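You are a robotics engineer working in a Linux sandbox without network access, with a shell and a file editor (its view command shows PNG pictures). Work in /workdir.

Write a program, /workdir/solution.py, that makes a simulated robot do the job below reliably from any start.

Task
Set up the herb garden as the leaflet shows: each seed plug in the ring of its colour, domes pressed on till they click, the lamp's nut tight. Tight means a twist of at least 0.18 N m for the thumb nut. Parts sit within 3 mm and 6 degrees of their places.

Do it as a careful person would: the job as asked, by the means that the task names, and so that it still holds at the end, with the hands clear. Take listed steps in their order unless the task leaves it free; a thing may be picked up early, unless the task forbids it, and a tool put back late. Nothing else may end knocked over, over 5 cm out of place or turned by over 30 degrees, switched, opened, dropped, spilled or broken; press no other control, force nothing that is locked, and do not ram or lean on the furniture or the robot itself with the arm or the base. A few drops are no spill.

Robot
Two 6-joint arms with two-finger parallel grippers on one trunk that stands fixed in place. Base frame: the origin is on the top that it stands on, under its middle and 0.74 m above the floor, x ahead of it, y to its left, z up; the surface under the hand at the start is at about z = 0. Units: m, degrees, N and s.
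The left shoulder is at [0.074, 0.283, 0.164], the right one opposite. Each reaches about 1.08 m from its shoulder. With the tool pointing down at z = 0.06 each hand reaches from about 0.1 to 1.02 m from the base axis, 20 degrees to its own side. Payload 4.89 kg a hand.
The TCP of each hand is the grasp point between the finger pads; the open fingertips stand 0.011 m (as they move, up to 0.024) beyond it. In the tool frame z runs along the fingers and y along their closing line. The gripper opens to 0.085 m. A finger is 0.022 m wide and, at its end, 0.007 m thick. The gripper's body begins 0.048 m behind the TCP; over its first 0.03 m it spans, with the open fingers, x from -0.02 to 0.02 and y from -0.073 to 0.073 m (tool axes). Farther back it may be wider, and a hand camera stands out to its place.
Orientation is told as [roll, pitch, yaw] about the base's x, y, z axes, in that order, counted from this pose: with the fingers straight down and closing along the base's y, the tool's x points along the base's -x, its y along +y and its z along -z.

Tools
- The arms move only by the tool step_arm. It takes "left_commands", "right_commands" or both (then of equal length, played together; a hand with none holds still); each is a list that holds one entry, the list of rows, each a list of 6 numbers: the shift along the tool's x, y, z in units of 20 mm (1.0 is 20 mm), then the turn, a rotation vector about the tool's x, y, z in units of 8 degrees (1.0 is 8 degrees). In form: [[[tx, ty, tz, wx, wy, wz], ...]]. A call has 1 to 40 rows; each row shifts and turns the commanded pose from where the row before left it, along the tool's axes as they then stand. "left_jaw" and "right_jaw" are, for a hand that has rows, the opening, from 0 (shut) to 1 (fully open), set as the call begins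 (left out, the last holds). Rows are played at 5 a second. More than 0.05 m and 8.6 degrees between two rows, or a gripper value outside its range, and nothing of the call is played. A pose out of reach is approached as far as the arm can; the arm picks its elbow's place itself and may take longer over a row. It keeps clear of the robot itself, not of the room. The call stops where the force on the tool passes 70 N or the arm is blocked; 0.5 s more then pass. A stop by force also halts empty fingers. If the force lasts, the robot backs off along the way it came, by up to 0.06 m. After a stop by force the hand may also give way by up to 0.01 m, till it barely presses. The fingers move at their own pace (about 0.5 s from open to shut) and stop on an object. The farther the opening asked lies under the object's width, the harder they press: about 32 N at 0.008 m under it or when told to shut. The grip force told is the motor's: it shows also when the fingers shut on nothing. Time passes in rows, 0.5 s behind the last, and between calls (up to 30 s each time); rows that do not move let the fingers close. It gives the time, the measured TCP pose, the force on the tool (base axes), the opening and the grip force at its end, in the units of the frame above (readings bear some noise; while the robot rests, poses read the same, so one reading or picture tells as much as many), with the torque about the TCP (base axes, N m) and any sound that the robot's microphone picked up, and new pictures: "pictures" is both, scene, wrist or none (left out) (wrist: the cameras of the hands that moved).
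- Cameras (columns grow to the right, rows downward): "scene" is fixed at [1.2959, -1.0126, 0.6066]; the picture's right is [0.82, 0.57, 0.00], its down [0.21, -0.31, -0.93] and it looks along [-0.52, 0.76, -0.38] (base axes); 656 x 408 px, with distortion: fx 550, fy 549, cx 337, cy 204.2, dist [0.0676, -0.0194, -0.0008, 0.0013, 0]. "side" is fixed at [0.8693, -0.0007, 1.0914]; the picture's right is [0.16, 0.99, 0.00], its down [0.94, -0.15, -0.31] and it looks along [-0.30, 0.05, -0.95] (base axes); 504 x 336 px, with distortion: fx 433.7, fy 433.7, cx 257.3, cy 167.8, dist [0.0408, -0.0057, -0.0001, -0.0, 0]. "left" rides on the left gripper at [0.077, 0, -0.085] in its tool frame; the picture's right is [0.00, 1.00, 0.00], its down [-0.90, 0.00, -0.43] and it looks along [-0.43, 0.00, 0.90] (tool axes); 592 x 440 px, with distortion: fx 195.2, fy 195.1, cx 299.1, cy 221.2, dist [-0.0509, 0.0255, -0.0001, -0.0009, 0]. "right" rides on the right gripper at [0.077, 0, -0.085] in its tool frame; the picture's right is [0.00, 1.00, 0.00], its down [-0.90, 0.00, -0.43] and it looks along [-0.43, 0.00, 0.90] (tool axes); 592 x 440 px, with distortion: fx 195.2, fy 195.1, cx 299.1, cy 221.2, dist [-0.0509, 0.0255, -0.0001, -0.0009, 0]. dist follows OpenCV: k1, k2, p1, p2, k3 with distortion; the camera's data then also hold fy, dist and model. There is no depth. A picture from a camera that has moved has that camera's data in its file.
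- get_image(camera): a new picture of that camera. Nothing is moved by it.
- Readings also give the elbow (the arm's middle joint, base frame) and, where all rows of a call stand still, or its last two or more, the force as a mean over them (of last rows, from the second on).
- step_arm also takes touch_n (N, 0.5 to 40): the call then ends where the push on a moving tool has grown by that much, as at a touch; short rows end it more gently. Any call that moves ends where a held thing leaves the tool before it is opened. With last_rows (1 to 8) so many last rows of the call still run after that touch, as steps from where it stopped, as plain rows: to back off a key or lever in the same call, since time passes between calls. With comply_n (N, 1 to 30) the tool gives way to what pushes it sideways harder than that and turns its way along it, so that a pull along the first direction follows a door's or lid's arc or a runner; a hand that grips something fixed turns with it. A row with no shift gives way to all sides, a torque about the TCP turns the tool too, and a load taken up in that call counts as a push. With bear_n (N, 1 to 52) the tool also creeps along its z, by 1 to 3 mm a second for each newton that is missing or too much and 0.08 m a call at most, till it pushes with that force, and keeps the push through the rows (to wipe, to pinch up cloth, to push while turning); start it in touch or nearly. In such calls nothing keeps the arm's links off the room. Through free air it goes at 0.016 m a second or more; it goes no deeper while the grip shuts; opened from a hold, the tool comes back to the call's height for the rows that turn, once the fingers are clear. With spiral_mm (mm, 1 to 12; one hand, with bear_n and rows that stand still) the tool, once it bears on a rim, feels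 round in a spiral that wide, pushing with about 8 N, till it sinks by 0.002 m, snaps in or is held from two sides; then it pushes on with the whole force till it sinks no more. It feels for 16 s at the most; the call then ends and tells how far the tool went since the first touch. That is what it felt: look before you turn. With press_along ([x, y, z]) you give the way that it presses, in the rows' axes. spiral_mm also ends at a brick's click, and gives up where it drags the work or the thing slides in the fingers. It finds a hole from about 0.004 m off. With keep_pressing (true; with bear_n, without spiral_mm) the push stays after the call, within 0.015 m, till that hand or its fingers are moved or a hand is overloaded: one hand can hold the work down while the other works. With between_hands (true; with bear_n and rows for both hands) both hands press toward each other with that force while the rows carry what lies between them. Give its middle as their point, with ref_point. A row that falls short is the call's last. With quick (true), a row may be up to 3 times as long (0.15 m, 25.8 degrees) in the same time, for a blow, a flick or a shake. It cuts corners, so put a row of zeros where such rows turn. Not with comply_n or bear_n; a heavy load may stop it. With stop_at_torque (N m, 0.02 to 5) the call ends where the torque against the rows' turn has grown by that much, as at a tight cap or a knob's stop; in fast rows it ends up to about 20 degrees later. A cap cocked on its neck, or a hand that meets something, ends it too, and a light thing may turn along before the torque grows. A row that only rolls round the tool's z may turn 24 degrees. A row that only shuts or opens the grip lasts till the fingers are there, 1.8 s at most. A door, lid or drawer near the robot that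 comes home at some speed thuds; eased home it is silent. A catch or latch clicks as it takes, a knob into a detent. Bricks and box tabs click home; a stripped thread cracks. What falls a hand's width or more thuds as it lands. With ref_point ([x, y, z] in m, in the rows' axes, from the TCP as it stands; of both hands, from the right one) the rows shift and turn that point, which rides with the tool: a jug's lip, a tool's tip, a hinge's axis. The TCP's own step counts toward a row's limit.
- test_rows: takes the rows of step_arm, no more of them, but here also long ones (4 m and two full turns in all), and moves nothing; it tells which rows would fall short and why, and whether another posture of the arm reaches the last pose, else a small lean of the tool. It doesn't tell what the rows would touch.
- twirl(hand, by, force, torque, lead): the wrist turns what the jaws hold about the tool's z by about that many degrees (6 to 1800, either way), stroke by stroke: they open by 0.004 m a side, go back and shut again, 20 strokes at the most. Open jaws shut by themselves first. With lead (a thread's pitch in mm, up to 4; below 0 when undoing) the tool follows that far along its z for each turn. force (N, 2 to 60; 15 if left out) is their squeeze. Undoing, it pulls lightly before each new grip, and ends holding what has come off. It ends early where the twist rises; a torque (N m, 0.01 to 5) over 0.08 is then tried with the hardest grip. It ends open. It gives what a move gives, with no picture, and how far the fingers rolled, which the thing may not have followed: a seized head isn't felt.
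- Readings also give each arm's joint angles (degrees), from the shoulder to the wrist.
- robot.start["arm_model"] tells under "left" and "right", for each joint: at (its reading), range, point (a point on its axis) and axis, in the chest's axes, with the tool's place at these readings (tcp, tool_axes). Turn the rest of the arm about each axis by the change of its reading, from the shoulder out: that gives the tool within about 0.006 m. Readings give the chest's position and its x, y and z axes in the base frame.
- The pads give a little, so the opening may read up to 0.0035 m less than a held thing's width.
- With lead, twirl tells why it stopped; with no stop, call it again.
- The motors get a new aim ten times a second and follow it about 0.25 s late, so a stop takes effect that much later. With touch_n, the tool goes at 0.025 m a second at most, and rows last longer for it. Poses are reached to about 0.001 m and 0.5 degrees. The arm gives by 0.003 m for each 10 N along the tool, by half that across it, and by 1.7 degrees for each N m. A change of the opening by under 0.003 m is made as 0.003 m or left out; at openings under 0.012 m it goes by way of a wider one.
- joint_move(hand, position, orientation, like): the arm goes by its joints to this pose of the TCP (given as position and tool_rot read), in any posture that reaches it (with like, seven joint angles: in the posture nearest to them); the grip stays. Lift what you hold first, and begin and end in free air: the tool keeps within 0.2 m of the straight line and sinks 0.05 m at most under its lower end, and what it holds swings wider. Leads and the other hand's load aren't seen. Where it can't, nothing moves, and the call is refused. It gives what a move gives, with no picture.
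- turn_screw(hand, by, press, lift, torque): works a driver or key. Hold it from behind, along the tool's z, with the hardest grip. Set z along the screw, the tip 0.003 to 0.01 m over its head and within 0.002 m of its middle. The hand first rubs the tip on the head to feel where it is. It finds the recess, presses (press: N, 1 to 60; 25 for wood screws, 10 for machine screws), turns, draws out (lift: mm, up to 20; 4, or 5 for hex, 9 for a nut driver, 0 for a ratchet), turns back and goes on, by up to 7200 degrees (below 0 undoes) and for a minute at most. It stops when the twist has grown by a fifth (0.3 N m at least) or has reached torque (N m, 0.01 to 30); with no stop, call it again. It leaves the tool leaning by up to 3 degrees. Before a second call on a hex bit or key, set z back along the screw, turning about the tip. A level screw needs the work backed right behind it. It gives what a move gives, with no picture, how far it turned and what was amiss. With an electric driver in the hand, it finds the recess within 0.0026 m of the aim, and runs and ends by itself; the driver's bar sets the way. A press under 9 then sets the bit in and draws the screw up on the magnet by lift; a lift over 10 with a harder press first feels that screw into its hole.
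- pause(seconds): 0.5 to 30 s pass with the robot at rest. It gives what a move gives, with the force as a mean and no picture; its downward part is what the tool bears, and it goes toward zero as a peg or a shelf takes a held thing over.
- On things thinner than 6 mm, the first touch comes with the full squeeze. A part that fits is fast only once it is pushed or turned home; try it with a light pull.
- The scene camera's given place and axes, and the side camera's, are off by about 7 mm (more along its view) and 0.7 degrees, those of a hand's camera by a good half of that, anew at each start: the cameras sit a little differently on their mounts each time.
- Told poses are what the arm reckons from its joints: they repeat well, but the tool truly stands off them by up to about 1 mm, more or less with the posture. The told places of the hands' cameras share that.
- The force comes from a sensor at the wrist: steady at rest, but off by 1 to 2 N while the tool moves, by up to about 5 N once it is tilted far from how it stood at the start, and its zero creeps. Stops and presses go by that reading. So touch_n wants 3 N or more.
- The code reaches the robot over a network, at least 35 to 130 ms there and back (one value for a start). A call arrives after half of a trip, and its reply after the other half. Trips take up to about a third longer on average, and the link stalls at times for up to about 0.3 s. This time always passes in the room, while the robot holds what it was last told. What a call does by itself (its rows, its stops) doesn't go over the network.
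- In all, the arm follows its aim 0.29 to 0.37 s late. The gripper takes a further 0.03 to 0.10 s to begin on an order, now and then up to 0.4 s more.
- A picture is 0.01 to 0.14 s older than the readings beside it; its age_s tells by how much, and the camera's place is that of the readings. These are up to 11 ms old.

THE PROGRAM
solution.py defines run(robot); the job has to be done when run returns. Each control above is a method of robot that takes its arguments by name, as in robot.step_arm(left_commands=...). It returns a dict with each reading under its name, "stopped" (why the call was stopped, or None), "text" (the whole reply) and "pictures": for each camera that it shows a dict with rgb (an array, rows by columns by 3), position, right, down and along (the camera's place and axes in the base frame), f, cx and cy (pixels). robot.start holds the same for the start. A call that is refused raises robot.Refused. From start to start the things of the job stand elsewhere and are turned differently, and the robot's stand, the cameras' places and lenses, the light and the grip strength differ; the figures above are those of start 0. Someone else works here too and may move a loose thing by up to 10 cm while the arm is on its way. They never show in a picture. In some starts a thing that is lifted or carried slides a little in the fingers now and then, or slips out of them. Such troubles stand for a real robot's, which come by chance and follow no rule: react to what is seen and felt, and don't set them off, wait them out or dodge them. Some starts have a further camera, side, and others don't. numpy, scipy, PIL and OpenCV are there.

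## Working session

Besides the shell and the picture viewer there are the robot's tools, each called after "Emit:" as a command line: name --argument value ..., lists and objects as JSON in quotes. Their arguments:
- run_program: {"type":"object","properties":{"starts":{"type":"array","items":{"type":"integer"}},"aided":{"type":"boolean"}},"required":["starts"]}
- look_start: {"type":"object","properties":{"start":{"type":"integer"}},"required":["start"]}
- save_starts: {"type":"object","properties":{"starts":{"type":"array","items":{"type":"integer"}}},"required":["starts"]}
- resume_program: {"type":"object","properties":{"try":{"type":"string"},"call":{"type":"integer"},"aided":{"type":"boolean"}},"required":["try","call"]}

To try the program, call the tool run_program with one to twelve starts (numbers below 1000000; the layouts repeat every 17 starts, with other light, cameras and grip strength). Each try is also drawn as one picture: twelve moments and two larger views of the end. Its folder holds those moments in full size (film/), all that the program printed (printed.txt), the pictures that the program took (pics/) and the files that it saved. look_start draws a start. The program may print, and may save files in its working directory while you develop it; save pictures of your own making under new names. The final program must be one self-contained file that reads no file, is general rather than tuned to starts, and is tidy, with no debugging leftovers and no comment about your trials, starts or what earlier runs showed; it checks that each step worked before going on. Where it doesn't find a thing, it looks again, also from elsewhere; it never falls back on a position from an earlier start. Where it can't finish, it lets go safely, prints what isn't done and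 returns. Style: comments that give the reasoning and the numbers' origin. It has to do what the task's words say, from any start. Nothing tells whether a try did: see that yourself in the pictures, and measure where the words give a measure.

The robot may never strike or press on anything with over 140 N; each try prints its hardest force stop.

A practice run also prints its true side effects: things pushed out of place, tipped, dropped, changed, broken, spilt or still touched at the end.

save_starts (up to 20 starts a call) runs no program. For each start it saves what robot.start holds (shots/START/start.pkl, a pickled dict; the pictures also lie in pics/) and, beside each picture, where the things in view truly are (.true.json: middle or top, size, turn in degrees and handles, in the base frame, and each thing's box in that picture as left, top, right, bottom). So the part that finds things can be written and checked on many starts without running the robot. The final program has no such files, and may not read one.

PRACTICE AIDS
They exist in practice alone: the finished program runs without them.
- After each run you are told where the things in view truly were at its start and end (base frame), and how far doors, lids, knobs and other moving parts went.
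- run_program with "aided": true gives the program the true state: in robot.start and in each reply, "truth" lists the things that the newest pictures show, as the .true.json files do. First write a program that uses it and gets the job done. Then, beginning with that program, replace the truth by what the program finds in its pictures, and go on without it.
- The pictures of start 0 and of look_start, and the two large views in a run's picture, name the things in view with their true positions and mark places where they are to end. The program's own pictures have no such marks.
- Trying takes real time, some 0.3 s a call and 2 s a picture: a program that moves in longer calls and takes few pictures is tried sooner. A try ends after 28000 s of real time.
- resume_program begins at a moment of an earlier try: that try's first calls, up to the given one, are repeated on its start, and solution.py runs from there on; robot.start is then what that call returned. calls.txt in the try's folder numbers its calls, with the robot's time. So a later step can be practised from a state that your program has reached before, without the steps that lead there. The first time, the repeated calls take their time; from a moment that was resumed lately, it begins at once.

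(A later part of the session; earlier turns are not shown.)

Emit:
run_program --starts '[24,1004,1005,1006,1009,1010,1011,1012,1013,1014,1015]' --aided true

```text
start 24: the program ran to its end; ended at 958 s after 353 calls; force stops 0; side effects: none; picture: runs/022_start24/film.png
truly, at the start (base frame, m): herb tank middle [0.548, -0.097, 0.038], turned 16.0 degrees; planting deck middle [0.44, -0.395, 0.016], turned 85.0 degrees; net basket middle [0.529, -0.492, 0.035], turned 85.0 degrees; basil seed plug middle [0.618, 0.212, 0.04], turned 84.0 degrees; net basket middle [0.536, -0.402, 0.035], turned 85.0 degrees; chive seed plug middle [0.604, 0.077, 0.04], turned 84.0 degrees; net basket middle [0.544, -0.313, 0.035], turned 85.0 degrees; catnip seed plug middle [0.611, 0.144, 0.04], turned 84.0 degrees; lamp post middle [0.545, 0.185, 0.022], turned 174.0 degrees; grow lamp middle [0.445, 0.195, 0.019], turned 84.0 degrees; clear dome middle [0.605, -0.498, 0.023], turned 85.0 degrees; clear dome middle [0.612, -0.409, 0.023], turned 85.0 degrees; clear dome middle [0.619, -0.319, 0.023], turned 85.0 degrees; thumb nut middle [0.625, 0.276, 0.013], turned 84.0 degrees; herb garden tray middle [0.523, 0.186, 0.009], turned 84.0 degrees; herb garden tray middle [0.515, -0.401, 0.008], turned 85.0 degrees
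truly, at the end (base frame, m): herb tank middle [0.547, -0.097, 0.038], turned 15.0 degrees; planting deck middle [0.551, -0.108, 0.079], turned 15.0 degrees; net basket middle [0.55, -0.102, 0.074], turned 133.0 degrees; basil seed plug middle [0.473, -0.124, 0.083], turned 41.0 degrees; net basket middle [0.473, -0.124, 0.074], turned 119.0 degrees; chive seed plug middle [0.551, -0.102, 0.083], turned 71.0 degrees; net basket middle [0.627, -0.08, 0.074], turned 108.0 degrees; catnip seed plug middle [0.628, -0.08, 0.083], turned 71.0 degrees; lamp post middle [0.533, -0.045, 0.139], turned 15.0 degrees; grow lamp middle [0.542, -0.076, 0.228], turned 14.0 degrees; clear dome middle [0.55, -0.102, 0.116], turned 127.0 degrees; clear dome middle [0.473, -0.124, 0.116], turned 114.0 degrees; clear dome middle [0.627, -0.08, 0.116], turned 100.0 degrees; thumb nut middle [0.534, -0.046, 0.246], turned 43.0 degrees; herb garden tray middle [0.515, -0.401, 0.008], turned 85.0 degrees
[353] The herb garden is set up.
[353] calls 353 cpu 82 wall 1124
[353] steps ended at [70, 86, 102, 120, 141, 157, 174, 195, 214, 233, 292, 315, 339]

start 1004: the program ran to its end; ended at 954 s after 346 calls; force stops 0; side effects: none; picture: runs/022_start1004/film.png
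truly, at the start (base frame, m): herb tank middle [0.528, -0.111, 0.038], turned 166.0 degrees; planting deck middle [0.448, -0.426, 0.016], turned 96.0 degrees; net basket middle [0.554, -0.504, 0.035], turned 96.0 degrees; basil seed plug middle [0.629, 0.232, 0.04], turned 91.0 degrees; net basket middle [0.544, -0.415, 0.035], turned 96.0 degrees; chive seed plug middle [0.631, 0.097, 0.04], turned 91.0 degrees; net basket middle [0.535, -0.326, 0.035], turned 96.0 degrees; catnip seed plug middle [0.63, 0.164, 0.04], turned 91.0 degrees; lamp post middle [0.56, 0.197, 0.022], turned -179.0 degrees; grow lamp middle [0.459, 0.196, 0.019], turned 91.0 degrees; clear dome middle [0.63, -0.496, 0.023], turned 96.0 degrees; clear dome middle [0.62, -0.407, 0.023], turned 96.0 degrees; clear dome middle [0.61, -0.318, 0.023], turned 96.0 degrees; thumb nut middle [0.629, 0.297, 0.013], turned 91.0 degrees; herb garden tray middle [0.538, 0.196, 0.009], turned 91.0 degrees; herb garden tray middle [0.523, -0.417, 0.008], turned 96.0 degrees
truly, at the end (base frame, m): herb tank middle [0.528, -0.111, 0.038], turned 166.0 degrees; planting deck middle [0.531, -0.1, 0.079], turned 166.0 degrees; net basket middle [0.53, -0.106, 0.074], turned 134.0 degrees; basil seed plug middle [0.609, -0.125, 0.083], turned 63.0 degrees; net basket middle [0.609, -0.125, 0.074], turned 123.0 degrees; chive seed plug middle [0.53, -0.106, 0.083], turned 70.0 degrees; net basket middle [0.453, -0.087, 0.074], turned 129.0 degrees; catnip seed plug middle [0.453, -0.088, 0.083], turned 63.0 degrees; lamp post middle [0.515, -0.164, 0.139], turned 166.0 degrees; grow lamp middle [0.523, -0.132, 0.228], turned 165.0 degrees; clear dome middle [0.53, -0.106, 0.116], turned 141.0 degrees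; clear dome middle [0.609, -0.125, 0.116], turned 123.0 degrees; clear dome middle [0.453, -0.087, 0.116], turned 124.0 degrees; thumb nut middle [0.515, -0.162, 0.246], turned 27.0 degrees; herb garden tray middle [0.523, -0.417, 0.008], turned 96.0 degrees; green shorts middle [0.286, -0.712, 0.036], its own corners (two of the hem, then the upper outer ends) [[0.246, -0.76, 0.005], [0.356, -0.741, 0.005], [0.373, -0.763, 0.03], [0.243, -0.803, 0.009]], the middle of its top edge [0.371, -0.72, 0.049], 19% lying open
[145] test drop of the purple plug 0.1 0
[146]    # 146 ['heard: thud']
[148] The purple plug has to be tried again: the purple plug is not in the fingers.
[195] test drop of the dome 0.07 45
[198] The green dome has to be tried again: the dome is not in the fingers.
[346] The herb garden is set up.
[346] calls 346 cpu 93 wall 1095
[346] steps ended at [67, 83, 101, 117, 136, 169, 185, 223, 242, 261, 286, 305, 331]

start 1005: the program ran to its end; ended at 975 s after 350 calls; force stops 0; side effects: none; picture: runs/022_start1005/film.png
truly, at the start (base frame, m): herb tank middle [0.463, -0.093, 0.038], turned -33.0 degrees; planting deck middle [0.386, -0.408, 0.016], turned 89.0 degrees; net basket middle [0.481, -0.5, 0.035], turned 89.0 degrees; basil seed plug middle [0.568, 0.238, 0.04], turned 87.0 degrees; net basket middle [0.483, -0.41, 0.035], turned 89.0 degrees; chive seed plug middle [0.56, 0.103, 0.04], turned 87.0 degrees; net basket middle [0.486, -0.321, 0.035], turned 89.0 degrees; catnip seed plug middle [0.564, 0.17, 0.04], turned 87.0 degrees; lamp post middle [0.496, 0.207, 0.022], turned 177.0 degrees; grow lamp middle [0.396, 0.213, 0.019], turned 87.0 degrees; clear dome middle [0.557, -0.502, 0.023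], turned 89.0 degrees; clear dome middle [0.559, -0.412, 0.023], turned 89.0 degrees; clear dome middle [0.562, -0.323, 0.023], turned 89.0 degrees; thumb nut middle [0.572, 0.303, 0.013], turned 87.0 degrees; herb garden tray middle [0.474, 0.208, 0.009], turned 87.0 degrees; herb garden tray middle [0.461, -0.41, 0.008], turned 89.0 degrees
truly, at the end (base frame, m): herb tank middle [0.463, -0.093, 0.038], turned -33.0 degrees; planting deck middle [0.458, -0.102, 0.079], turned -33.0 degrees; net basket middle [0.53, -0.14, 0.074], turned 133.0 degrees; basil seed plug middle [0.395, -0.055, 0.083], turned 52.0 degrees; net basket middle [0.462, -0.097, 0.074], turned 118.0 degrees; chive seed plug middle [0.461, -0.097, 0.083], turned 69.0 degrees; net basket middle [0.395, -0.054, 0.074], turned 120.0 degrees; catnip seed plug middle [0.529, -0.14, 0.083], turned -59.0 degrees; lamp post middle [0.492, -0.047, 0.139], turned -33.0 degrees; grow lamp middle [0.474, -0.074, 0.228], turned -34.0 degrees; clear dome middle [0.53, -0.14, 0.116], turned 134.0 degrees; clear dome middle [0.395, -0.054, 0.116], turned 143.0 degrees; clear dome middle [0.462, -0.097, 0.116], turned 116.0 degrees; thumb nut middle [0.492, -0.048, 0.246], turned 38.0 degrees; herb garden tray middle [0.461, -0.41, 0.008], turned 89.0 degrees; herb garden tray middle [0.474, 0.208, 0.009], turned 87.0 degrees
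[76] The purple basket has to be tried again: the basket was not where it had been seen.
[157] test drop of the orange plug 0.05 -30
[160] The orange plug has to be tried again: the orange plug is not in the fingers.
[179] The orange plug has to be tried again: the orange plug could not be taken as it lay.
[267] The post has to be tried again: the post could not be taken as it lay.
[350] The herb garden is set up.
[350] calls 350 cpu 105 wall 1141
[350] steps ended at [52, 68, 92, 112, 130, 148, 195, 214, 235, 255, 290, 309, 335]

start 1006: the program ran to its end; ended at 969 s after 372 calls; force stops 0; side effects: none; picture: runs/022_start1006/film.png
truly, at the start (base frame, m): herb tank middle [0.512, -0.121, 0.038], turned 90.0 degrees; planting deck middle [0.435, -0.43, 0.016], turned 92.0 degrees; net basket middle [0.535, -0.517, 0.035], turned 92.0 degrees; basil seed plug middle [0.618, 0.244, 0.04], turned 89.0 degrees; net basket middle [0.532, -0.428, 0.035], turned 92.0 degrees; chive seed plug middle [0.615, 0.109, 0.04], turned 89.0 degrees; net basket middle [0.529, -0.338, 0.035], turned 92.0 degrees; catnip seed plug middle [0.616, 0.176, 0.04], turned 89.0 degrees; lamp post middle [0.547, 0.211, 0.022], turned 179.0 degrees; grow lamp middle [0.447, 0.212, 0.019], turned 89.0 degrees; clear dome middle [0.611, -0.515, 0.023], turned 92.0 degrees; clear dome middle [0.608, -0.425, 0.023], turned 92.0 degrees; clear dome middle [0.605, -0.336, 0.023], turned 92.0 degrees; thumb nut middle [0.619, 0.309, 0.013], turned 89.0 degrees; herb garden tray middle [0.51, -0.428, 0.008], turned 92.0 degrees; herb garden tray middle [0.525, 0.211, 0.009], turned 89.0 degrees
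truly, at the end (base frame, m): herb tank middle [0.571, -0.115, 0.038], turned 88.0 degrees; planting deck middle [0.583, -0.115, 0.079], turned 88.0 degrees; net basket middle [0.58, -0.034, 0.074], turned 147.0 degrees; basil seed plug middle [0.575, -0.195, 0.083], turned 55.0 degrees; net basket middle [0.575, -0.195, 0.074], turned 115.0 degrees; chive seed plug middle [0.578, -0.114, 0.083], turned 71.0 degrees; net basket middle [0.577, -0.114, 0.074], turned 118.0 degrees; catnip seed plug middle [0.58, -0.034, 0.083], turned 71.0 degrees; lamp post middle [0.517, -0.113, 0.139], turned 88.0 degrees; grow lamp middle [0.549, -0.115, 0.228], turned 87.0 degrees; clear dome middle [0.58, -0.034, 0.116], turned 132.0 degrees; clear dome middle [0.575, -0.195, 0.116], turned 116.0 degrees; clear dome middle [0.577, -0.114, 0.116], turned 120.0 degrees; thumb nut middle [0.518, -0.114, 0.246], turned 45.0 degrees; herb garden leaflet middle [0.22, -0.135, 0.133], turned 82.0 degrees; herb garden tray middle [0.51, -0.428, 0.008], turned 92.0 degrees
[9] Looking again: the tank is not where it was seen.
[13] Looking again: the tank is not where it was seen.
[88] test drop of the basket 0.06 -30
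[91] The green basket has to be tried again: the basket is not in the fingers.
[306] test drop of the lamp 0.04 0
[309] The lamp has to be tried again: the lamp is not in the fingers.
[372] The herb garden is set up.
[372] calls 372 cpu 81 wall 1114
[372] steps ended at [79, 112, 128, 146, 165, 181, 199, 220, 242, 264, 297, 332, 358]

start 1009: the program ran to its end; ended at 1028 s after 377 calls; force stops 0; side effects: none; picture: runs/022_start1009/film.png
truly, at the start (base frame, m): herb tank middle [0.518, -0.066, 0.038], turned -152.0 degrees; planting deck middle [0.45, -0.376, 0.016], turned 90.0 degrees; net basket middle [0.548, -0.465, 0.035], turned 90.0 degrees; basil seed plug middle [0.612, 0.289, 0.04], turned 90.0 degrees; net basket middle [0.547, -0.376, 0.035], turned 90.0 degrees; chive seed plug middle [0.612, 0.154, 0.04], turned 90.0 degrees; net basket middle [0.547, -0.286, 0.035], turned 90.0 degrees; catnip seed plug middle [0.612, 0.221, 0.04], turned 90.0 degrees; lamp post middle [0.542, 0.255, 0.022], turned 180.0 degrees; grow lamp middle [0.442, 0.254, 0.019], turned 90.0 degrees; clear dome middle [0.624, -0.465, 0.023], turned 90.0 degrees; clear dome middle [0.623, -0.375, 0.023], turned 90.0 degrees; clear dome middle [0.623, -0.286, 0.023], turned 90.0 degrees; thumb nut middle [0.612, 0.354, 0.013], turned 90.0 degrees; herb garden tray middle [0.52, 0.254, 0.009], turned 90.0 degrees; herb garden tray middle [0.525, -0.376, 0.008], turned 90.0 degrees
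truly, at the end (base frame, m): herb tank middle [0.518, -0.066, 0.038], turned -152.0 degrees; planting deck middle [0.512, -0.055, 0.079], turned -152.0 degrees; net basket middle [0.516, -0.06, 0.074], turned 142.0 degrees; basil seed plug middle [0.587, -0.023, 0.083], turned 175.0 degrees; net basket middle [0.587, -0.022, 0.074], turned 131.0 degrees; chive seed plug middle [0.516, -0.06, 0.083], turned 72.0 degrees; net basket middle [0.445, -0.097, 0.074], turned 118.0 degrees; catnip seed plug middle [0.445, -0.096, 0.083], turned 56.0 degrees; lamp post middle [0.542, -0.114, 0.139], turned 28.0 degrees; grow lamp middle [0.527, -0.085, 0.228], turned -154.0 degrees; clear dome middle [0.587, -0.022, 0.116], turned 123.0 degrees; clear dome middle [0.516, -0.06, 0.116], turned 120.0 degrees; clear dome middle [0.445, -0.097, 0.116], turned 118.0 degrees; thumb nut middle [0.542, -0.113, 0.246], turned 25.0 degrees; herb garden tray middle [0.525, -0.376, 0.008], turned 90.0 degrees; herb garden tray middle [0.52, 0.254, 0.009], turned 90.0 degrees
[92] The purple basket has to be tried again: the basket was not where it had been seen.
[140] test drop of the green plug 0.04 -35
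[143] The green plug has to be tried again: the green plug is not in the fingers.
[191] The green plug has to be tried again: the green plug could not be taken as it lay.
[218] test drop of the dome 0.04 0
[221] The green dome has to be tried again: the dome is not in the fingers.
[377] The herb garden is set up.
[377] calls 377 cpu 101 wall 1184
[377] steps ended at [66, 84, 110, 128, 164, 180, 208, 245, 264, 286, 315, 335, 363]

start 1010: the program ran to its end; ended at 1003 s after 380 calls; force stops 0; side effects: none; picture: runs/022_start1010/film.png
truly, at the start (base frame, m): herb tank middle [0.548, -0.097, 0.038], turned 16.0 degrees; planting deck middle [0.44, -0.395, 0.016], turned 85.0 degrees; net basket middle [0.529, -0.492, 0.035], turned 85.0 degrees; basil seed plug middle [0.618, 0.212, 0.04], turned 84.0 degrees; net basket middle [0.537, -0.402, 0.035], turned 85.0 degrees; chive seed plug middle [0.604, 0.078, 0.04], turned 84.0 degrees; net basket middle [0.544, -0.313, 0.035], turned 85.0 degrees; catnip seed plug middle [0.611, 0.144, 0.04], turned 84.0 degrees; lamp post middle [0.545, 0.185, 0.022], turned 174.0 degrees; grow lamp middle [0.445, 0.195, 0.019], turned 84.0 degrees; clear dome middle [0.605, -0.498, 0.023], turned 85.0 degrees; clear dome middle [0.612, -0.408, 0.023], turned 85.0 degrees; clear dome middle [0.62, -0.319, 0.023], turned 85.0 degrees; thumb nut middle [0.625, 0.277, 0.013], turned 84.0 degrees; herb garden tray middle [0.515, -0.401, 0.008], turned 85.0 degrees; herb garden tray middle [0.523, 0.187, 0.009], turned 84.0 degrees
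truly, at the end (base frame, m): herb tank middle [0.548, -0.097, 0.038], turned 16.0 degrees; planting deck middle [0.551, -0.108, 0.079], turned 16.0 degrees; net basket middle [0.55, -0.102, 0.074], turned 132.0 degrees; basil seed plug middle [0.473, -0.124, 0.083], turned 57.0 degrees; net basket middle [0.473, -0.124, 0.074], turned 118.0 degrees; chive seed plug middle [0.55, -0.102, 0.083], turned -108.0 degrees; net basket middle [0.627, -0.081, 0.074], turned 97.0 degrees; catnip seed plug middle [0.627, -0.081, 0.083], turned 70.0 degrees; lamp post middle [0.533, -0.045, 0.139], turned 16.0 degrees; grow lamp middle [0.542, -0.076, 0.228], turned 15.0 degrees; clear dome middle [0.55, -0.102, 0.116], turned 127.0 degrees; clear dome middle [0.473, -0.124, 0.116], turned 119.0 degrees; clear dome middle [0.627, -0.081, 0.116], turned 101.0 degrees; thumb nut middle [0.534, -0.046, 0.246], turned 41.0 degrees; herb garden tray middle [0.515, -0.401, 0.008], turned 85.0 degrees
[148] test drop of the purple plug 0.04 -35
[151] The purple plug has to be tried again: the purple plug is not in the fingers.
[188] The purple plug has to be tried again: the purple plug could not be taken as it lay.
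[335] test drop of the nut 0.04 0
[338] The thumb nut has to be tried again: the nut is not in the fingers.
[380] The herb garden is set up.
[380] calls 380 cpu 90 wall 1113
[380] steps ended at [70, 88, 104, 120, 138, 174, 204, 225, 246, 267, 295, 325, 366]

start 1011: the program ran to its end; ended at 961 s after 349 calls; force stops 0; side effects: none; picture: runs/022_start1011/film.png
truly, at the start (base frame, m): herb tank middle [0.549, -0.11, 0.038], turned -172.0 degrees; planting deck middle [0.451, -0.406, 0.016], turned 84.0 degrees; net basket middle [0.539, -0.505, 0.035], turned 84.0 degrees; basil seed plug middle [0.628, 0.237, 0.04], turned 94.0 degrees; net basket middle [0.548, -0.416, 0.035], turned 84.0 degrees; chive seed plug middle [0.637, 0.103, 0.04], turned 94.0 degrees; net basket middle [0.557, -0.326, 0.035], turned 84.0 degrees; catnip seed plug middle [0.632, 0.169, 0.04], turned 94.0 degrees; lamp post middle [0.56, 0.198, 0.022], turned -176.0 degrees; grow lamp middle [0.46, 0.191, 0.019], turned 94.0 degrees; clear dome middle [0.615, -0.512, 0.023], turned 84.0 degrees; clear dome middle [0.624, -0.423, 0.023], turned 84.0 degrees; clear dome middle [0.632, -0.334, 0.023], turned 84.0 degrees; thumb nut middle [0.624, 0.302, 0.013], turned 94.0 degrees; herb garden tray middle [0.539, 0.196, 0.009], turned 94.0 degrees; herb garden tray middle [0.526, -0.414, 0.008], turned 84.0 degrees
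truly, at the end (base frame, m): herb tank middle [0.549, -0.11, 0.038], turned -172.0 degrees; planting deck middle [0.548, -0.099, 0.079], turned -172.0 degrees; net basket middle [0.549, -0.104, 0.074], turned 135.0 degrees; basil seed plug middle [0.628, -0.092, 0.083], turned 70.0 degrees; net basket middle [0.628, -0.093, 0.074], turned 121.0 degrees; chive seed plug middle [0.549, -0.104, 0.083], turned 70.0 degrees; net basket middle [0.471, -0.116, 0.074], turned 117.0 degrees; catnip seed plug middle [0.47, -0.116, 0.083], turned 29.0 degrees; lamp post middle [0.557, -0.164, 0.139], turned 8.0 degrees; grow lamp middle [0.553, -0.132, 0.228], turned -173.0 degrees; clear dome middle [0.471, -0.116, 0.116], turned 118.0 degrees; clear dome middle [0.628, -0.093, 0.116], turned 124.0 degrees; clear dome middle [0.549, -0.104, 0.116], turned 118.0 degrees; thumb nut middle [0.557, -0.163, 0.246], turned 36.0 degrees; herb garden tray middle [0.526, -0.414, 0.008], turned 84.0 degrees
[157] test drop of the orange plug 0.05 -40
[160] The orange plug has to be tried again: the orange plug is not in the fingers.
[177] The orange plug has to be tried again: the orange plug could not be taken as it lay.
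[284] test drop of the lamp 0.05 0
[287] The lamp has to be tried again: the lamp is not in the fingers.
[349] The herb garden is set up.
[349] calls 349 cpu 88 wall 1096
[349] steps ended at [66, 82, 98, 114, 132, 148, 194, 214, 233, 254, 273, 310, 335]

start 1012: the program ran to its end; ended at 1047 s after 389 calls; force stops 0; side effects: none; picture: runs/022_start1012/film.png
truly, at the start (base frame, m): herb tank middle [0.506, -0.037, 0.038], turned 158.0 degrees; planting deck middle [0.45, -0.315, 0.016], turned 87.0 degrees; net basket middle [0.543, -0.409, 0.035], turned 87.0 degrees; basil seed plug middle [0.621, 0.304, 0.04], turned 84.0 degrees; net basket middle [0.547, -0.32, 0.035], turned 87.0 degrees; chive seed plug middle [0.606, 0.17, 0.04], turned 84.0 degrees; net basket middle [0.551, -0.23, 0.035], turned 87.0 degrees; catnip seed plug middle [0.613, 0.237, 0.04], turned 84.0 degrees; lamp post middle [0.547, 0.277, 0.022], turned 174.0 degrees; grow lamp middle [0.447, 0.288, 0.019], turned 84.0 degrees; clear dome middle [0.619, -0.413, 0.023], turned 87.0 degrees; clear dome middle [0.623, -0.323, 0.023], turned 87.0 degrees; clear dome middle [0.627, -0.234, 0.023], turned 87.0 degrees; thumb nut middle [0.628, 0.369, 0.013], turned 84.0 degrees; herb garden tray middle [0.525, 0.279, 0.009], turned 84.0 degrees; herb garden tray middle [0.525, -0.319, 0.008], turned 87.0 degrees
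truly, at the end (base frame, m): herb tank middle [0.506, -0.037, 0.038], turned 158.0 degrees; planting deck middle [0.511, -0.026, 0.079], turned 158.0 degrees; net basket middle [0.583, -0.062, 0.074], turned 127.0 degrees; basil seed plug middle [0.583, -0.061, 0.083], turned -79.0 degrees; net basket middle [0.51, -0.031, 0.074], turned 119.0 degrees; chive seed plug middle [0.51, -0.031, 0.083], turned 62.0 degrees; net basket middle [0.435, -0.001, 0.074], turned 113.0 degrees; catnip seed plug middle [0.435, -0.001, 0.083], turned 44.0 degrees; lamp post middle [0.485, -0.087, 0.139], turned 158.0 degrees; grow lamp middle [0.498, -0.057, 0.228], turned 156.0 degrees; clear dome middle [0.583, -0.062, 0.116], turned 126.0 degrees; clear dome middle [0.51, -0.031, 0.116], turned 126.0 degrees; clear dome middle [0.435, -0.001, 0.116], turned 125.0 degrees; thumb nut middle [0.486, -0.086, 0.246], turned 10.0 degrees; green shorts middle [0.286, -0.612, 0.036], its own corners (two of the hem, then the upper outer ends) [[0.246, -0.66, 0.005], [0.356, -0.641, 0.005], [0.373, -0.663, 0.03], [0.243, -0.703, 0.009]], the middle of its top edge [0.371, -0.62, 0.049], 19% lying open; clothes basket middle [0.295, -0.61, 0.043], turned 90.0 degrees
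[91] test drop of the basket 0.04 0
[94] The green basket has to be tried again: the basket is not in the fingers.
[163] test drop of the green plug 0.05 -25
[166] The green plug has to be tried again: the green plug is not in the fingers.
[217] The green plug has to be tried again: the green plug could not be taken as it lay.
[312] The post has to be tried again: the post is not in the fingers.
[389] The herb garden is set up.
[389] calls 389 cpu 119 wall 1201
[389] steps ended at [81, 117, 137, 153, 189, 205, 236, 259, 281, 301, 334, 352, 375]

start 1013: the program ran to its end; ended at 1302 s after 580 calls; force stops 0; side effects: none; picture: runs/022_start1013/film.png
truly, at the start (base frame, m): herb tank middle [0.544, -0.144, 0.038], turned -12.0 degrees; planting deck middle [0.441, -0.403, 0.016], turned 85.0 degrees; net basket middle [0.53, -0.5, 0.035], turned 85.0 degrees; basil seed plug middle [0.626, 0.239, 0.04], turned 87.0 degrees; net basket middle [0.538, -0.411, 0.035], turned 85.0 degrees; chive seed plug middle [0.619, 0.104, 0.04], turned 87.0 degrees; net basket middle [0.545, -0.322, 0.035], turned 85.0 degrees; catnip seed plug middle [0.622, 0.171, 0.04], turned 87.0 degrees; lamp post middle [0.554, 0.208, 0.022], turned 177.0 degrees; grow lamp middle [0.454, 0.213, 0.019], turned 87.0 degrees; clear dome middle [0.606, -0.507, 0.023], turned 85.0 degrees; clear dome middle [0.613, -0.417, 0.023], turned 85.0 degrees; clear dome middle [0.621, -0.328, 0.023], turned 85.0 degrees; thumb nut middle [0.629, 0.304, 0.013], turned 87.0 degrees; herb garden tray middle [0.516, -0.409, 0.008], turned 85.0 degrees; herb garden tray middle [0.532, 0.208, 0.009], turned 87.0 degrees
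truly, at the end (base frame, m): herb tank middle [0.544, -0.144, 0.038], turned -12.0 degrees; planting deck middle [0.542, -0.156, 0.079], turned -12.0 degrees; net basket middle [0.543, -0.15, 0.074], turned 130.0 degrees; basil seed plug middle [0.465, -0.134, 0.083], turned 45.0 degrees; net basket middle [0.465, -0.134, 0.074], turned 122.0 degrees; chive seed plug middle [0.544, -0.151, 0.083], turned 62.0 degrees; net basket middle [0.62, -0.166, 0.074], turned 103.0 degrees; catnip seed plug middle [0.633, 0.17, 0.025], turned 82.0 degrees; lamp post middle [0.554, 0.208, 0.022], turned 177.0 degrees; grow lamp middle [0.454, 0.213, 0.019], turned 87.0 degrees; clear dome middle [0.606, -0.507, 0.023], turned 85.0 degrees; clear dome middle [0.613, -0.417, 0.023], turned 85.0 degrees; clear dome middle [0.621, -0.328, 0.023], turned 85.0 degrees; thumb nut middle [0.629, 0.304, 0.013], turned 87.0 degrees; herb garden leaflet middle [0.199, -0.096, 0.133], turned 98.0 degrees; herb garden tray middle [0.516, -0.409, 0.008], turned 85.0 degrees
[163] test drop of the orange plug 0.04 40
[166] The orange plug has to be tried again: the orange plug is not in the fingers.
[184] The orange plug has to be tried again: the orange plug could not be taken as it lay.
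[255] The orange plug has to be tried again: the orange plug does not go in.
[333] The orange plug has to be tried again: the orange plug does not go in.
[410] The orange plug has to be tried again: the orange plug does not go in.
[487] The orange plug has to be tried again: the orange plug does not go in.
[562] The orange plug has to be tried again: the orange plug does not go in.
[566] Gave up: the orange plug could not be fitted.
[580] Not done: orange plug, green dome, purple dome, orange dome, post, lamp, thumb nut.
[580] calls 580 cpu 247 wall 1470
[580] steps ended at [63, 79, 96, 115, 136, 152]

start 1014: the program ran to its end; ended at 1626 s after 880 calls; force stops 0; side effects: none; picture: runs/022_start1014/film.png
truly, at the start (base frame, m): herb tank middle [0.53, -0.132, 0.038], turned -154.0 degrees; planting deck middle [0.442, -0.414, 0.016], turned 88.0 degrees; net basket middle [0.535, -0.507, 0.035], turned 88.0 degrees; basil seed plug middle [0.606, 0.276, 0.04], turned 98.0 degrees; net basket middle [0.539, -0.417, 0.035], turned 88.0 degrees; chive seed plug middle [0.626, 0.142, 0.04], turned 98.0 degrees; net basket middle [0.542, -0.328, 0.035], turned 88.0 degrees; catnip seed plug middle [0.616, 0.209, 0.04], turned 98.0 degrees; lamp post middle [0.542, 0.231, 0.022], turned -172.0 degrees; grow lamp middle [0.443, 0.216, 0.019], turned 98.0 degrees; clear dome middle [0.611, -0.51, 0.023], turned 88.0 degrees; clear dome middle [0.614, -0.42, 0.023], turned 88.0 degrees; clear dome middle [0.618, -0.331, 0.023], turned 88.0 degrees; thumb nut middle [0.597, 0.34, 0.013], turned 98.0 degrees; herb garden tray middle [0.517, -0.417, 0.008], turned 88.0 degrees; herb garden tray middle [0.52, 0.228, 0.009], turned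 98.0 degrees
truly, at the end (base frame, m): herb tank middle [0.531, -0.131, 0.038], turned -154.0 degrees; planting deck middle [0.526, -0.12, 0.079], turned -154.0 degrees; net basket middle [0.528, -0.126, 0.074], turned 132.0 degrees; basil seed plug middle [0.601, -0.089, 0.083], turned 53.0 degrees; net basket middle [0.601, -0.089, 0.074], turned 131.0 degrees; chive seed plug middle [0.528, -0.126, 0.083], turned 50.0 degrees; net basket middle [0.457, -0.162, 0.074], turned 115.0 degrees; catnip seed plug middle [0.457, -0.162, 0.083], turned 65.0 degrees; lamp post middle [0.542, 0.231, 0.022], turned -172.0 degrees; grow lamp middle [0.443, 0.216, 0.019], turned 98.0 degrees; clear dome middle [0.611, -0.51, 0.023], turned 88.0 degrees; clear dome middle [0.597, -0.089, 0.136], turned 87.0 degrees; clear dome middle [0.618, -0.331, 0.023], turned 88.0 degrees; thumb nut middle [0.597, 0.34, 0.013], turned 98.0 degrees; herb garden tray middle [0.517, -0.417, 0.008], turned 88.0 degrees; herb garden leaflet middle [0.201, -0.075, 0.133], turned 101.0 degrees
[144] test drop of the purple plug 0.06 -30
[147] The purple plug has to be tried again: the purple plug is not in the fingers.
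[242] The purple plug has to be tried again: the purple plug does not go in.
[261] The purple plug has to be tried again: the purple plug could not be taken as it lay.
[288] test drop of the dome 0.05 20
[291] The green dome has to be tried again: the dome is not in the fingers.
[401] The green dome has to be tried again: the dome does not go in.
[504] The green dome has to be tried again: the dome does not go in.
[611] The green dome has to be tried again: the dome does not go in.
[718] The green dome has to be tried again: the dome does not go in.
[854] The green dome has to be tried again: the green dome is not to be seen in its seat.
[867] The green dome has to be tried again: the dome is not to be felt.
[867] Gave up: the green dome could not be fitted.
[880] Not done: green dome, purple dome, orange dome, post, lamp, thumb nut.
[880] calls 880 cpu 222 wall 2678
[880] steps ended at [64, 81, 98, 116, 135, 170, 279]

start 1015: the program ran to its end; ended at 1602 s after 669 calls; force stops 0; side effects: none; picture: runs/022_start1015/film.png
truly, at the start (base frame, m): herb tank middle [0.482, -0.095, 0.038], turned 12.0 degrees; planting deck middle [0.391, -0.354, 0.016], turned 87.0 degrees; net basket middle [0.483, -0.448, 0.035], turned 87.0 degrees; basil seed plug middle [0.571, 0.278, 0.04], turned 96.0 degrees; net basket middle [0.488, -0.358, 0.035], turned 87.0 degrees; chive seed plug middle [0.586, 0.143, 0.04], turned 96.0 degrees; net basket middle [0.492, -0.269, 0.035], turned 87.0 degrees; catnip seed plug middle [0.579, 0.21, 0.04], turned 96.0 degrees; lamp post middle [0.505, 0.236, 0.022], turned -174.0 degrees; grow lamp middle [0.406, 0.225, 0.019], turned 96.0 degrees; clear dome middle [0.559, -0.452, 0.023], turned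 87.0 degrees; clear dome middle [0.564, -0.362, 0.023], turned 87.0 degrees; clear dome middle [0.568, -0.273, 0.023], turned 87.0 degrees; thumb nut middle [0.565, 0.342, 0.013], turned 96.0 degrees; herb garden tray middle [0.466, -0.357, 0.008], turned 87.0 degrees; herb garden tray middle [0.484, 0.233, 0.009], turned 96.0 degrees
truly, at the end (base frame, m): herb tank middle [0.483, -0.096, 0.038], turned 12.0 degrees; planting deck middle [0.486, -0.107, 0.079], turned 12.0 degrees; net basket middle [0.485, -0.101, 0.074], turned 96.0 degrees; basil seed plug middle [0.571, 0.278, 0.04], turned 96.0 degrees; net basket middle [0.422, -0.336, 0.027], turned 75.0 degrees; chive seed plug middle [0.586, 0.143, 0.04], turned 96.0 degrees; net basket middle [0.407, -0.117, 0.074], turned 117.0 degrees; catnip seed plug middle [0.579, 0.21, 0.04], turned 96.0 degrees; lamp post middle [0.505, 0.236, 0.022], turned -174.0 degrees; grow lamp middle [0.406, 0.225, 0.019], turned 96.0 degrees; clear dome middle [0.559, -0.452, 0.023], turned 87.0 degrees; clear dome middle [0.564, -0.362, 0.023], turned 87.0 degrees; clear dome middle [0.568, -0.273, 0.023], turned 87.0 degrees; thumb nut middle [0.565, 0.342, 0.013], turned 96.0 degrees; herb garden leaflet middle [0.161, -0.066, 0.133], turned 89.0 degrees; herb garden tray middle [0.466, -0.357, 0.008], turned 87.0 degrees
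[76] test drop of the basket 0.05 25
[79] The green basket has to be tried again: the basket is not in the fingers.
[193] The orange basket has to be tried again: the basket does not go in.
[268] The orange basket has to be tried again: the basket does not go in.
[348] The orange basket has to be tried again: the basket does not go in.
[422] The orange basket has to be tried again: the basket does not go in.
[499] The orange basket has to be tried again: the basket does not go in.
[574] The orange basket has to be tried again: the basket does not go in.
[651] The orange basket has to be tried again: the basket does not go in.
[655] Gave up: the orange basket could not be fitted.
[669] Not done: orange basket, green plug, purple plug, orange plug, green dome, purple dome, orange dome, post, lamp, thumb nut.
[669] calls 669 cpu 446 wall 2049
[669] steps ended at [65, 100, 116]
```

```bash
cd /workdir/dev; python3 fs.py 022_start1013 166 199 | cut -c1-200
```

```text
#166 t389 l r1  p[622.0,170.6,124.3] [-0.2,39.9,-12.7] F[0.3,-1.6,0.8] w31.0 g0  
#167 t391 l r3 jaw=1.0 p[622.0,170.6,124.3] [-0.2,39.9,-12.7] F[0.0,-1.3,1.0] w85.3 g0  
#168 t395 l r16 jaw=1.0 p[633.2,137.1,241.1] [-0.2,0.1,-0.2] F[0.8,-0.2,-0.5] w85.3 g0  
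#170 t397 l r7 jaw=1.0 p[633.8,216.5,240.1] [-0.2,0.1,-0.2] F[0.5,-0.3,-0.6] w85.3 g0  
     fit[607] take_stock v[169, 171] 0.82 orange plug (592.5 176.8 18.6) yaw 76.6 tilt 83.0 moved [-0.8, 0.4, 1.5] err [0.3, -0.3, 0.9] true yaw 78 tilt 84
#172 t403 l r22  p[349.8,449.5,379.0] [-0.2,0.1,-0.2] F[0.6,-0.7,-0.3] w85.3 g0  
#173 t408 r r22  p[399.8,-180.0,419.6] [-0.1,0.1,90.0] F[0.1,-0.6,-0.2] w61.2 g0  
     fit[608] find_leaflet v[174] 0.62 leaflet (345.1 9.9 0.0) yaw 90.1 tilt 0.0 moved [-3.3, 1.6, 0.0] err [-3.4, 0.7, -1.0] true yaw 90 tilt 0
#175 t413 r r18 jaw=0.588 p[169.7,9.1,310.0] [-30.3,0.1,90.2] F[-0.7,-2.0,-1.4] w50.4 g0  
#176 t417 r r16 touch_n=4 p[207.4,9.2,245.4] [-30.3,0.1,90.2] F[-0.5,-2.1,-1.0] w50.4 g0  
#177 t419 r r4 jaw=0.0 p[207.4,9.2,245.4] [-30.2,0.0,90.0] F[-0.5,-2.1,-1.1] w3.2 g34  
#178 t421 r r5  p[207.5,9.2,265.8] [-30.0,0.1,90.2] F[-0.8,-2.3,-4.1] w2.9 g34  
#179 t423 r r5  p[208.4,-30.2,265.3] [-30.0,0.1,90.2] F[-0.5,-1.9,-3.9] w2.9 g35  
#180 t424 r r6  p[207.9,-29.7,245.9] [-30.1,-0.1,90.2] F[-1.3,-1.9,-3.0] w2.9 g34  
#181 t426 r r3 jaw=0.588 p[208.0,-29.6,246.1] [-30.1,-0.1,90.0] F[-0.4,-2.3,-1.4] w50.4 g0  
#182 t428 r r4  p[170.3,-30.0,310.5] [-30.1,-0.1,90.0] F[-0.7,-1.9,-1.5] w50.4 g0  
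#183 t432 r r17  p[399.6,-180.2,420.7] [0.1,0.1,89.9] F[-0.2,-0.2,-0.4] w50.4 g0  
     fit[609] find_leaflet v[184] 0.62 leaflet (345.1 -27.8 0.0) yaw 90.4 tilt 0.0 moved [-2.9, 1.6, 0.0] err [-3.4, 1.6, -1.0] true yaw 90 tilt 0
#185 t438 r r22  p[349.9,-449.8,380.3] [-0.1,-0.3,0.2] F[-0.1,-0.4,0.2] w50.4 g0  
#186 t444 l r26 jaw=0.532 p[725.9,144.6,129.3] [-0.2,28.7,-13.5] F[0.1,-0.6,0.8] w45.4 g0  
     fit[613] measure v[187] 0.80 orange plug (592.1 176.6 18.1) yaw 76.4 tilt 83.0 moved [-0.5, -0.4, -0.5] err [-0.2, -0.6, 0.4] true yaw 78 tilt 84
#188 t446 l r8  p[660.5,159.8,76.6] [-0.2,28.7,-13.5] F[0.5,-1.0,0.8] w45.4 g0  
     fit[617] measure v[187, 189] 0.71 orange plug (591.7 177.0 17.0) yaw 76.6 tilt 82.9 moved [-0.3, 0.5, -1.1] err [-0.5, -0.1, -0.7] true yaw 78 tilt 84
#190 t448 l r3  p[660.6,160.7,75.7] [0.4,28.7,-13.2] F[0.2,-0.9,0.8] w45.4 g0  
#191 t452 l r15 touch_n=4 p[661.0,160.7,39.4] [0.3,28.8,-13.2] F[0.1,-0.9,0.7] w45.4 g0  
#192 t454 l r4 jaw=0.355 p[661.1,160.8,39.5] [0.4,28.8,-13.2] F[0.5,-0.8,0.7] w34.9 g19  
#193 t460 l r26  p[612.0,-157.7,201.5] [0.0,-54.0,-41.4] F[1.9,0.3,-2.2] w34.9 g19  
     fit[618] trial v[194] 0.53 orange plug (621.7 -166.3 127.9) yaw 48.6 tilt 0.4 moved [-0.2, 0.2, -0.1] err [-0.1, -0.4, -1.1] true yaw 61 tilt 1
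     fit[670] trial v[194] 0.61 orange plug (611.7 -157.6 136.2) yaw 48.6 tilt 12.4 moved [-0.3, 0.3, 0.7] err [-4.6, 3.5, 6.3] true yaw 61 tilt 1
     fit[788] follow_garden v[194] 0.87 tank (540.8 -155.0 0.0) yaw -12.2 tilt 0.0 moved [-0.6, 0.0, -0.0] err [-0.8, 0.1, -0.5] true yaw -12 tilt 0
     fit[789] seat v[194] 0.78 basket (619.7 -167.0 44.1) yaw 17.8 tilt 0.0 moved [-1.3, 0.4, 0.0] err [-1.3, 0.0, 0.1] true yaw 102 tilt 0
#195 t465 l r5  p[609.7,-158.1,182.7] [0.4,-54.4,-42.4] F[2.1,0.1,-1.8] w34.9 g18  
     fit[790] trial v[196] 0.55 orange plug (619.9 -166.8 109.1) yaw 47.9 tilt 0.2 moved [-0.0, 0.1, -0.0] err [-0.2, 0.1, -0.9] true yaw 61 tilt 1
     fit[841] trial v[196] 0.65 orange plug (611.1 -159.1 117.3) yaw 47.9 tilt 10.4 moved [-0.5, 0.4, 1.1] err [-4.3, 3.6, 6.7] true yaw 61 tilt 1
     fit[960] follow_garden v[196] 0.82 tank (540.9 -154.7 0.0) yaw -12.3 tilt 0.0 moved [0.1, 0.3, -0.0] err [-0.7, 0.4, -0.5] true yaw -12 tilt 0
     fit[961] seat v[194, 196] 0.79 basket (619.7 -166.9 44.1) yaw 17.7 tilt 0.1 moved [-1.4, 0.3, 0.0] err [-1.3, 0.1, 0.1] true yaw 102 tilt 0
#197 t472 l r15 touch_n=4 p[609.6,-158.3,146.6] [0.4,-54.4,-42.4] F[2.0,-0.1,-1.9] w34.9 g19  
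#198 t473 l r3  p[609.7,-158.3,182.4] [0.4,-54.4,-42.4] F[1.7,-0.1,-2.5] w34.9 g18  
#199 t475 l r7  p[609.7,-158.0,182.2] [0.4,-54.4,-42.4] F[1.7,0.0,-1.9] w34.9 g19  
```

```bash
cd /workdir/dev; python3 fs.py 022_start1015 117 136 | cut -c1-200
```

```text
#117 t291 r r21 jaw=0.729 p[330.3,-301.3,136.3] [-0.2,23.8,159.5] F[-2.0,0.1,0.4] w61.6 g0  
     fit[289] measure v[118] 0.92 basket (447.9 -345.1 17.3) yaw -110.2 tilt 78.1 moved [0.6, -0.7, -1.1] err [1.3, -0.0, -3.5] true yaw 75 tilt 78
#119 t294 r r8  p[397.6,-326.2,83.1] [-0.2,23.8,159.5] F[-2.5,0.7,1.2] w61.6 g0  
     fit[293] measure v[118, 120] 0.92 basket (447.0 -344.8 19.0) yaw -110.1 tilt 78.5 moved [-0.9, 0.3, 1.5] err [0.4, 0.3, -2.0] true yaw 75 tilt 78
#121 t295 r r3  p[396.6,-326.1,84.9] [-0.2,24.5,159.5] F[-1.9,0.1,0.3] w61.6 g0  
#122 t300 r r18 touch_n=4 p[396.4,-326.2,41.6] [-0.2,24.5,159.5] F[-2.2,0.5,0.3] w61.6 g0  
#123 t302 r r4 jaw=0.0 p[396.3,-326.2,41.7] [-0.1,24.5,159.5] F[-1.9,0.6,0.3] w51.2 g40  
#124 t308 r r25  p[567.9,-94.7,170.8] [-0.1,-54.1,116.6] F[1.8,-1.2,-1.0] w51.2 g40  
     fit[294] trial v[125] 0.70 basket (561.8 -83.9 113.2) yaw -153.5 tilt 0.7 moved [-0.7, 0.3, -0.2] err [-1.9, 1.9, 0.2] true yaw 49 tilt 1
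     fit[302] trial v[125] 0.71 basket (562.5 -84.7 112.8) yaw -153.5 tilt 1.1 moved [-0.8, 0.8, -0.6] err [-1.7, 1.8, -0.2] true yaw 49 tilt 1
     fit[464] follow_garden v[125] 0.91 tank (484.0 -105.6 0.0) yaw 11.8 tilt 0.0 moved [-0.8, 0.6, 0.0] err [-0.3, 0.5, -0.5] true yaw 12 tilt 0
     fit[465] seat v[125] 0.96 deck (484.6 -105.4 68.0) yaw 11.6 tilt 0.2 moved [-0.1, 0.3, -0.0] err [-0.4, 0.5, -0.5] true yaw 12 tilt 0
#126 t314 r r5  p[567.2,-93.6,152.7] [-0.1,-53.5,116.6] F[2.1,-1.1,-1.1] w51.2 g40  
     fit[466] trial v[127] 0.72 basket (561.1 -83.7 95.2) yaw -153.5 tilt 0.6 moved [-0.2, -0.3, 0.2] err [-1.7, 1.5, 0.2] true yaw 49 tilt 0
     fit[578] trial v[127] 0.78 basket (561.0 -83.3 94.7) yaw -153.5 tilt 2.0 moved [0.0, -0.6, 1.5] err [-2.2, 2.7, -0.4] true yaw 49 tilt 0
     fit[636] follow_garden v[127] 0.91 tank (484.0 -105.6 0.0) yaw 12.0 tilt 0.0 moved [-0.0, -0.0, 0.0] err [-0.3, 0.5, -0.5] true yaw 12 tilt 0
     fit[637] seat v[125, 127] 0.95 deck (484.8 -105.8 68.0) yaw 11.6 tilt 0.3 moved [0.0, 0.1, -0.0] err [-0.2, 0.2, -0.5] true yaw 12 tilt 0
#128 t319 r r3  p[567.2,-93.5,152.7] [-1.0,-53.5,117.8] F[2.3,-1.2,-1.2] w51.2 g40  
#129 t320 r r3  p[568.2,-94.0,152.9] [-1.0,-53.5,117.8] F[1.9,-0.9,-1.3] w51.2 g40  
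#130 t323 r r10 touch_n=4 p[568.5,-93.7,129.1] [-0.9,-53.5,117.8] F[2.0,-1.6,-1.4] w51.2 g40  
#131 t324 r r3  p[568.2,-93.9,152.2] [-0.9,-53.5,117.8] F[2.3,-1.4,-1.4] w51.2 g40  
#132 t327 r r7  p[568.4,-93.8,152.9] [-0.9,-53.5,117.8] F[2.1,-1.1,-1.2] w51.2 g39  
     fit[638] trial v[133] 0.74 basket (562.4 -83.8 95.4) yaw -153.0 tilt 0.1 moved [-0.1, -0.0, 0.1] err [-1.5, 1.3, 0.4] true yaw 49 tilt 1
     fit[750] trial v[133] 0.80 basket (562.4 -83.8 94.9) yaw -153.0 tilt 2.3 moved [0.1, -0.5, 1.2] err [-2.1, 2.4, -0.2] true yaw 49 tilt 1
     fit[808] follow_garden v[133] 0.88 tank (484.2 -105.6 0.0) yaw 12.1 tilt 0.0 moved [0.2, -0.1, 0.0] err [-0.1, 0.5, -0.5] true yaw 12 tilt 0
     fit[809] seat v[125, 133] 0.93 deck (484.9 -105.8 68.0) yaw 11.6 tilt 0.3 moved [-0.0, 0.1, -0.0] err [-0.1, 0.2, -0.5] true yaw 12 tilt 0
#134 t332 r r3  p[568.4,-93.8,152.8] [-1.0,-53.5,117.8] F[2.2,-1.2,-1.3] w51.2 g40  
#135 t335 r r10 touch_n=4 p[568.8,-93.7,129.2] [-0.9,-53.5,117.8] F[2.3,-1.2,-1.4] w51.2 g40  
#136 t336 r r3  p[568.4,-93.6,152.5] [-0.9,-53.5,117.8] F[2.3,-1.2,-2.0] w51.2 g40  
```

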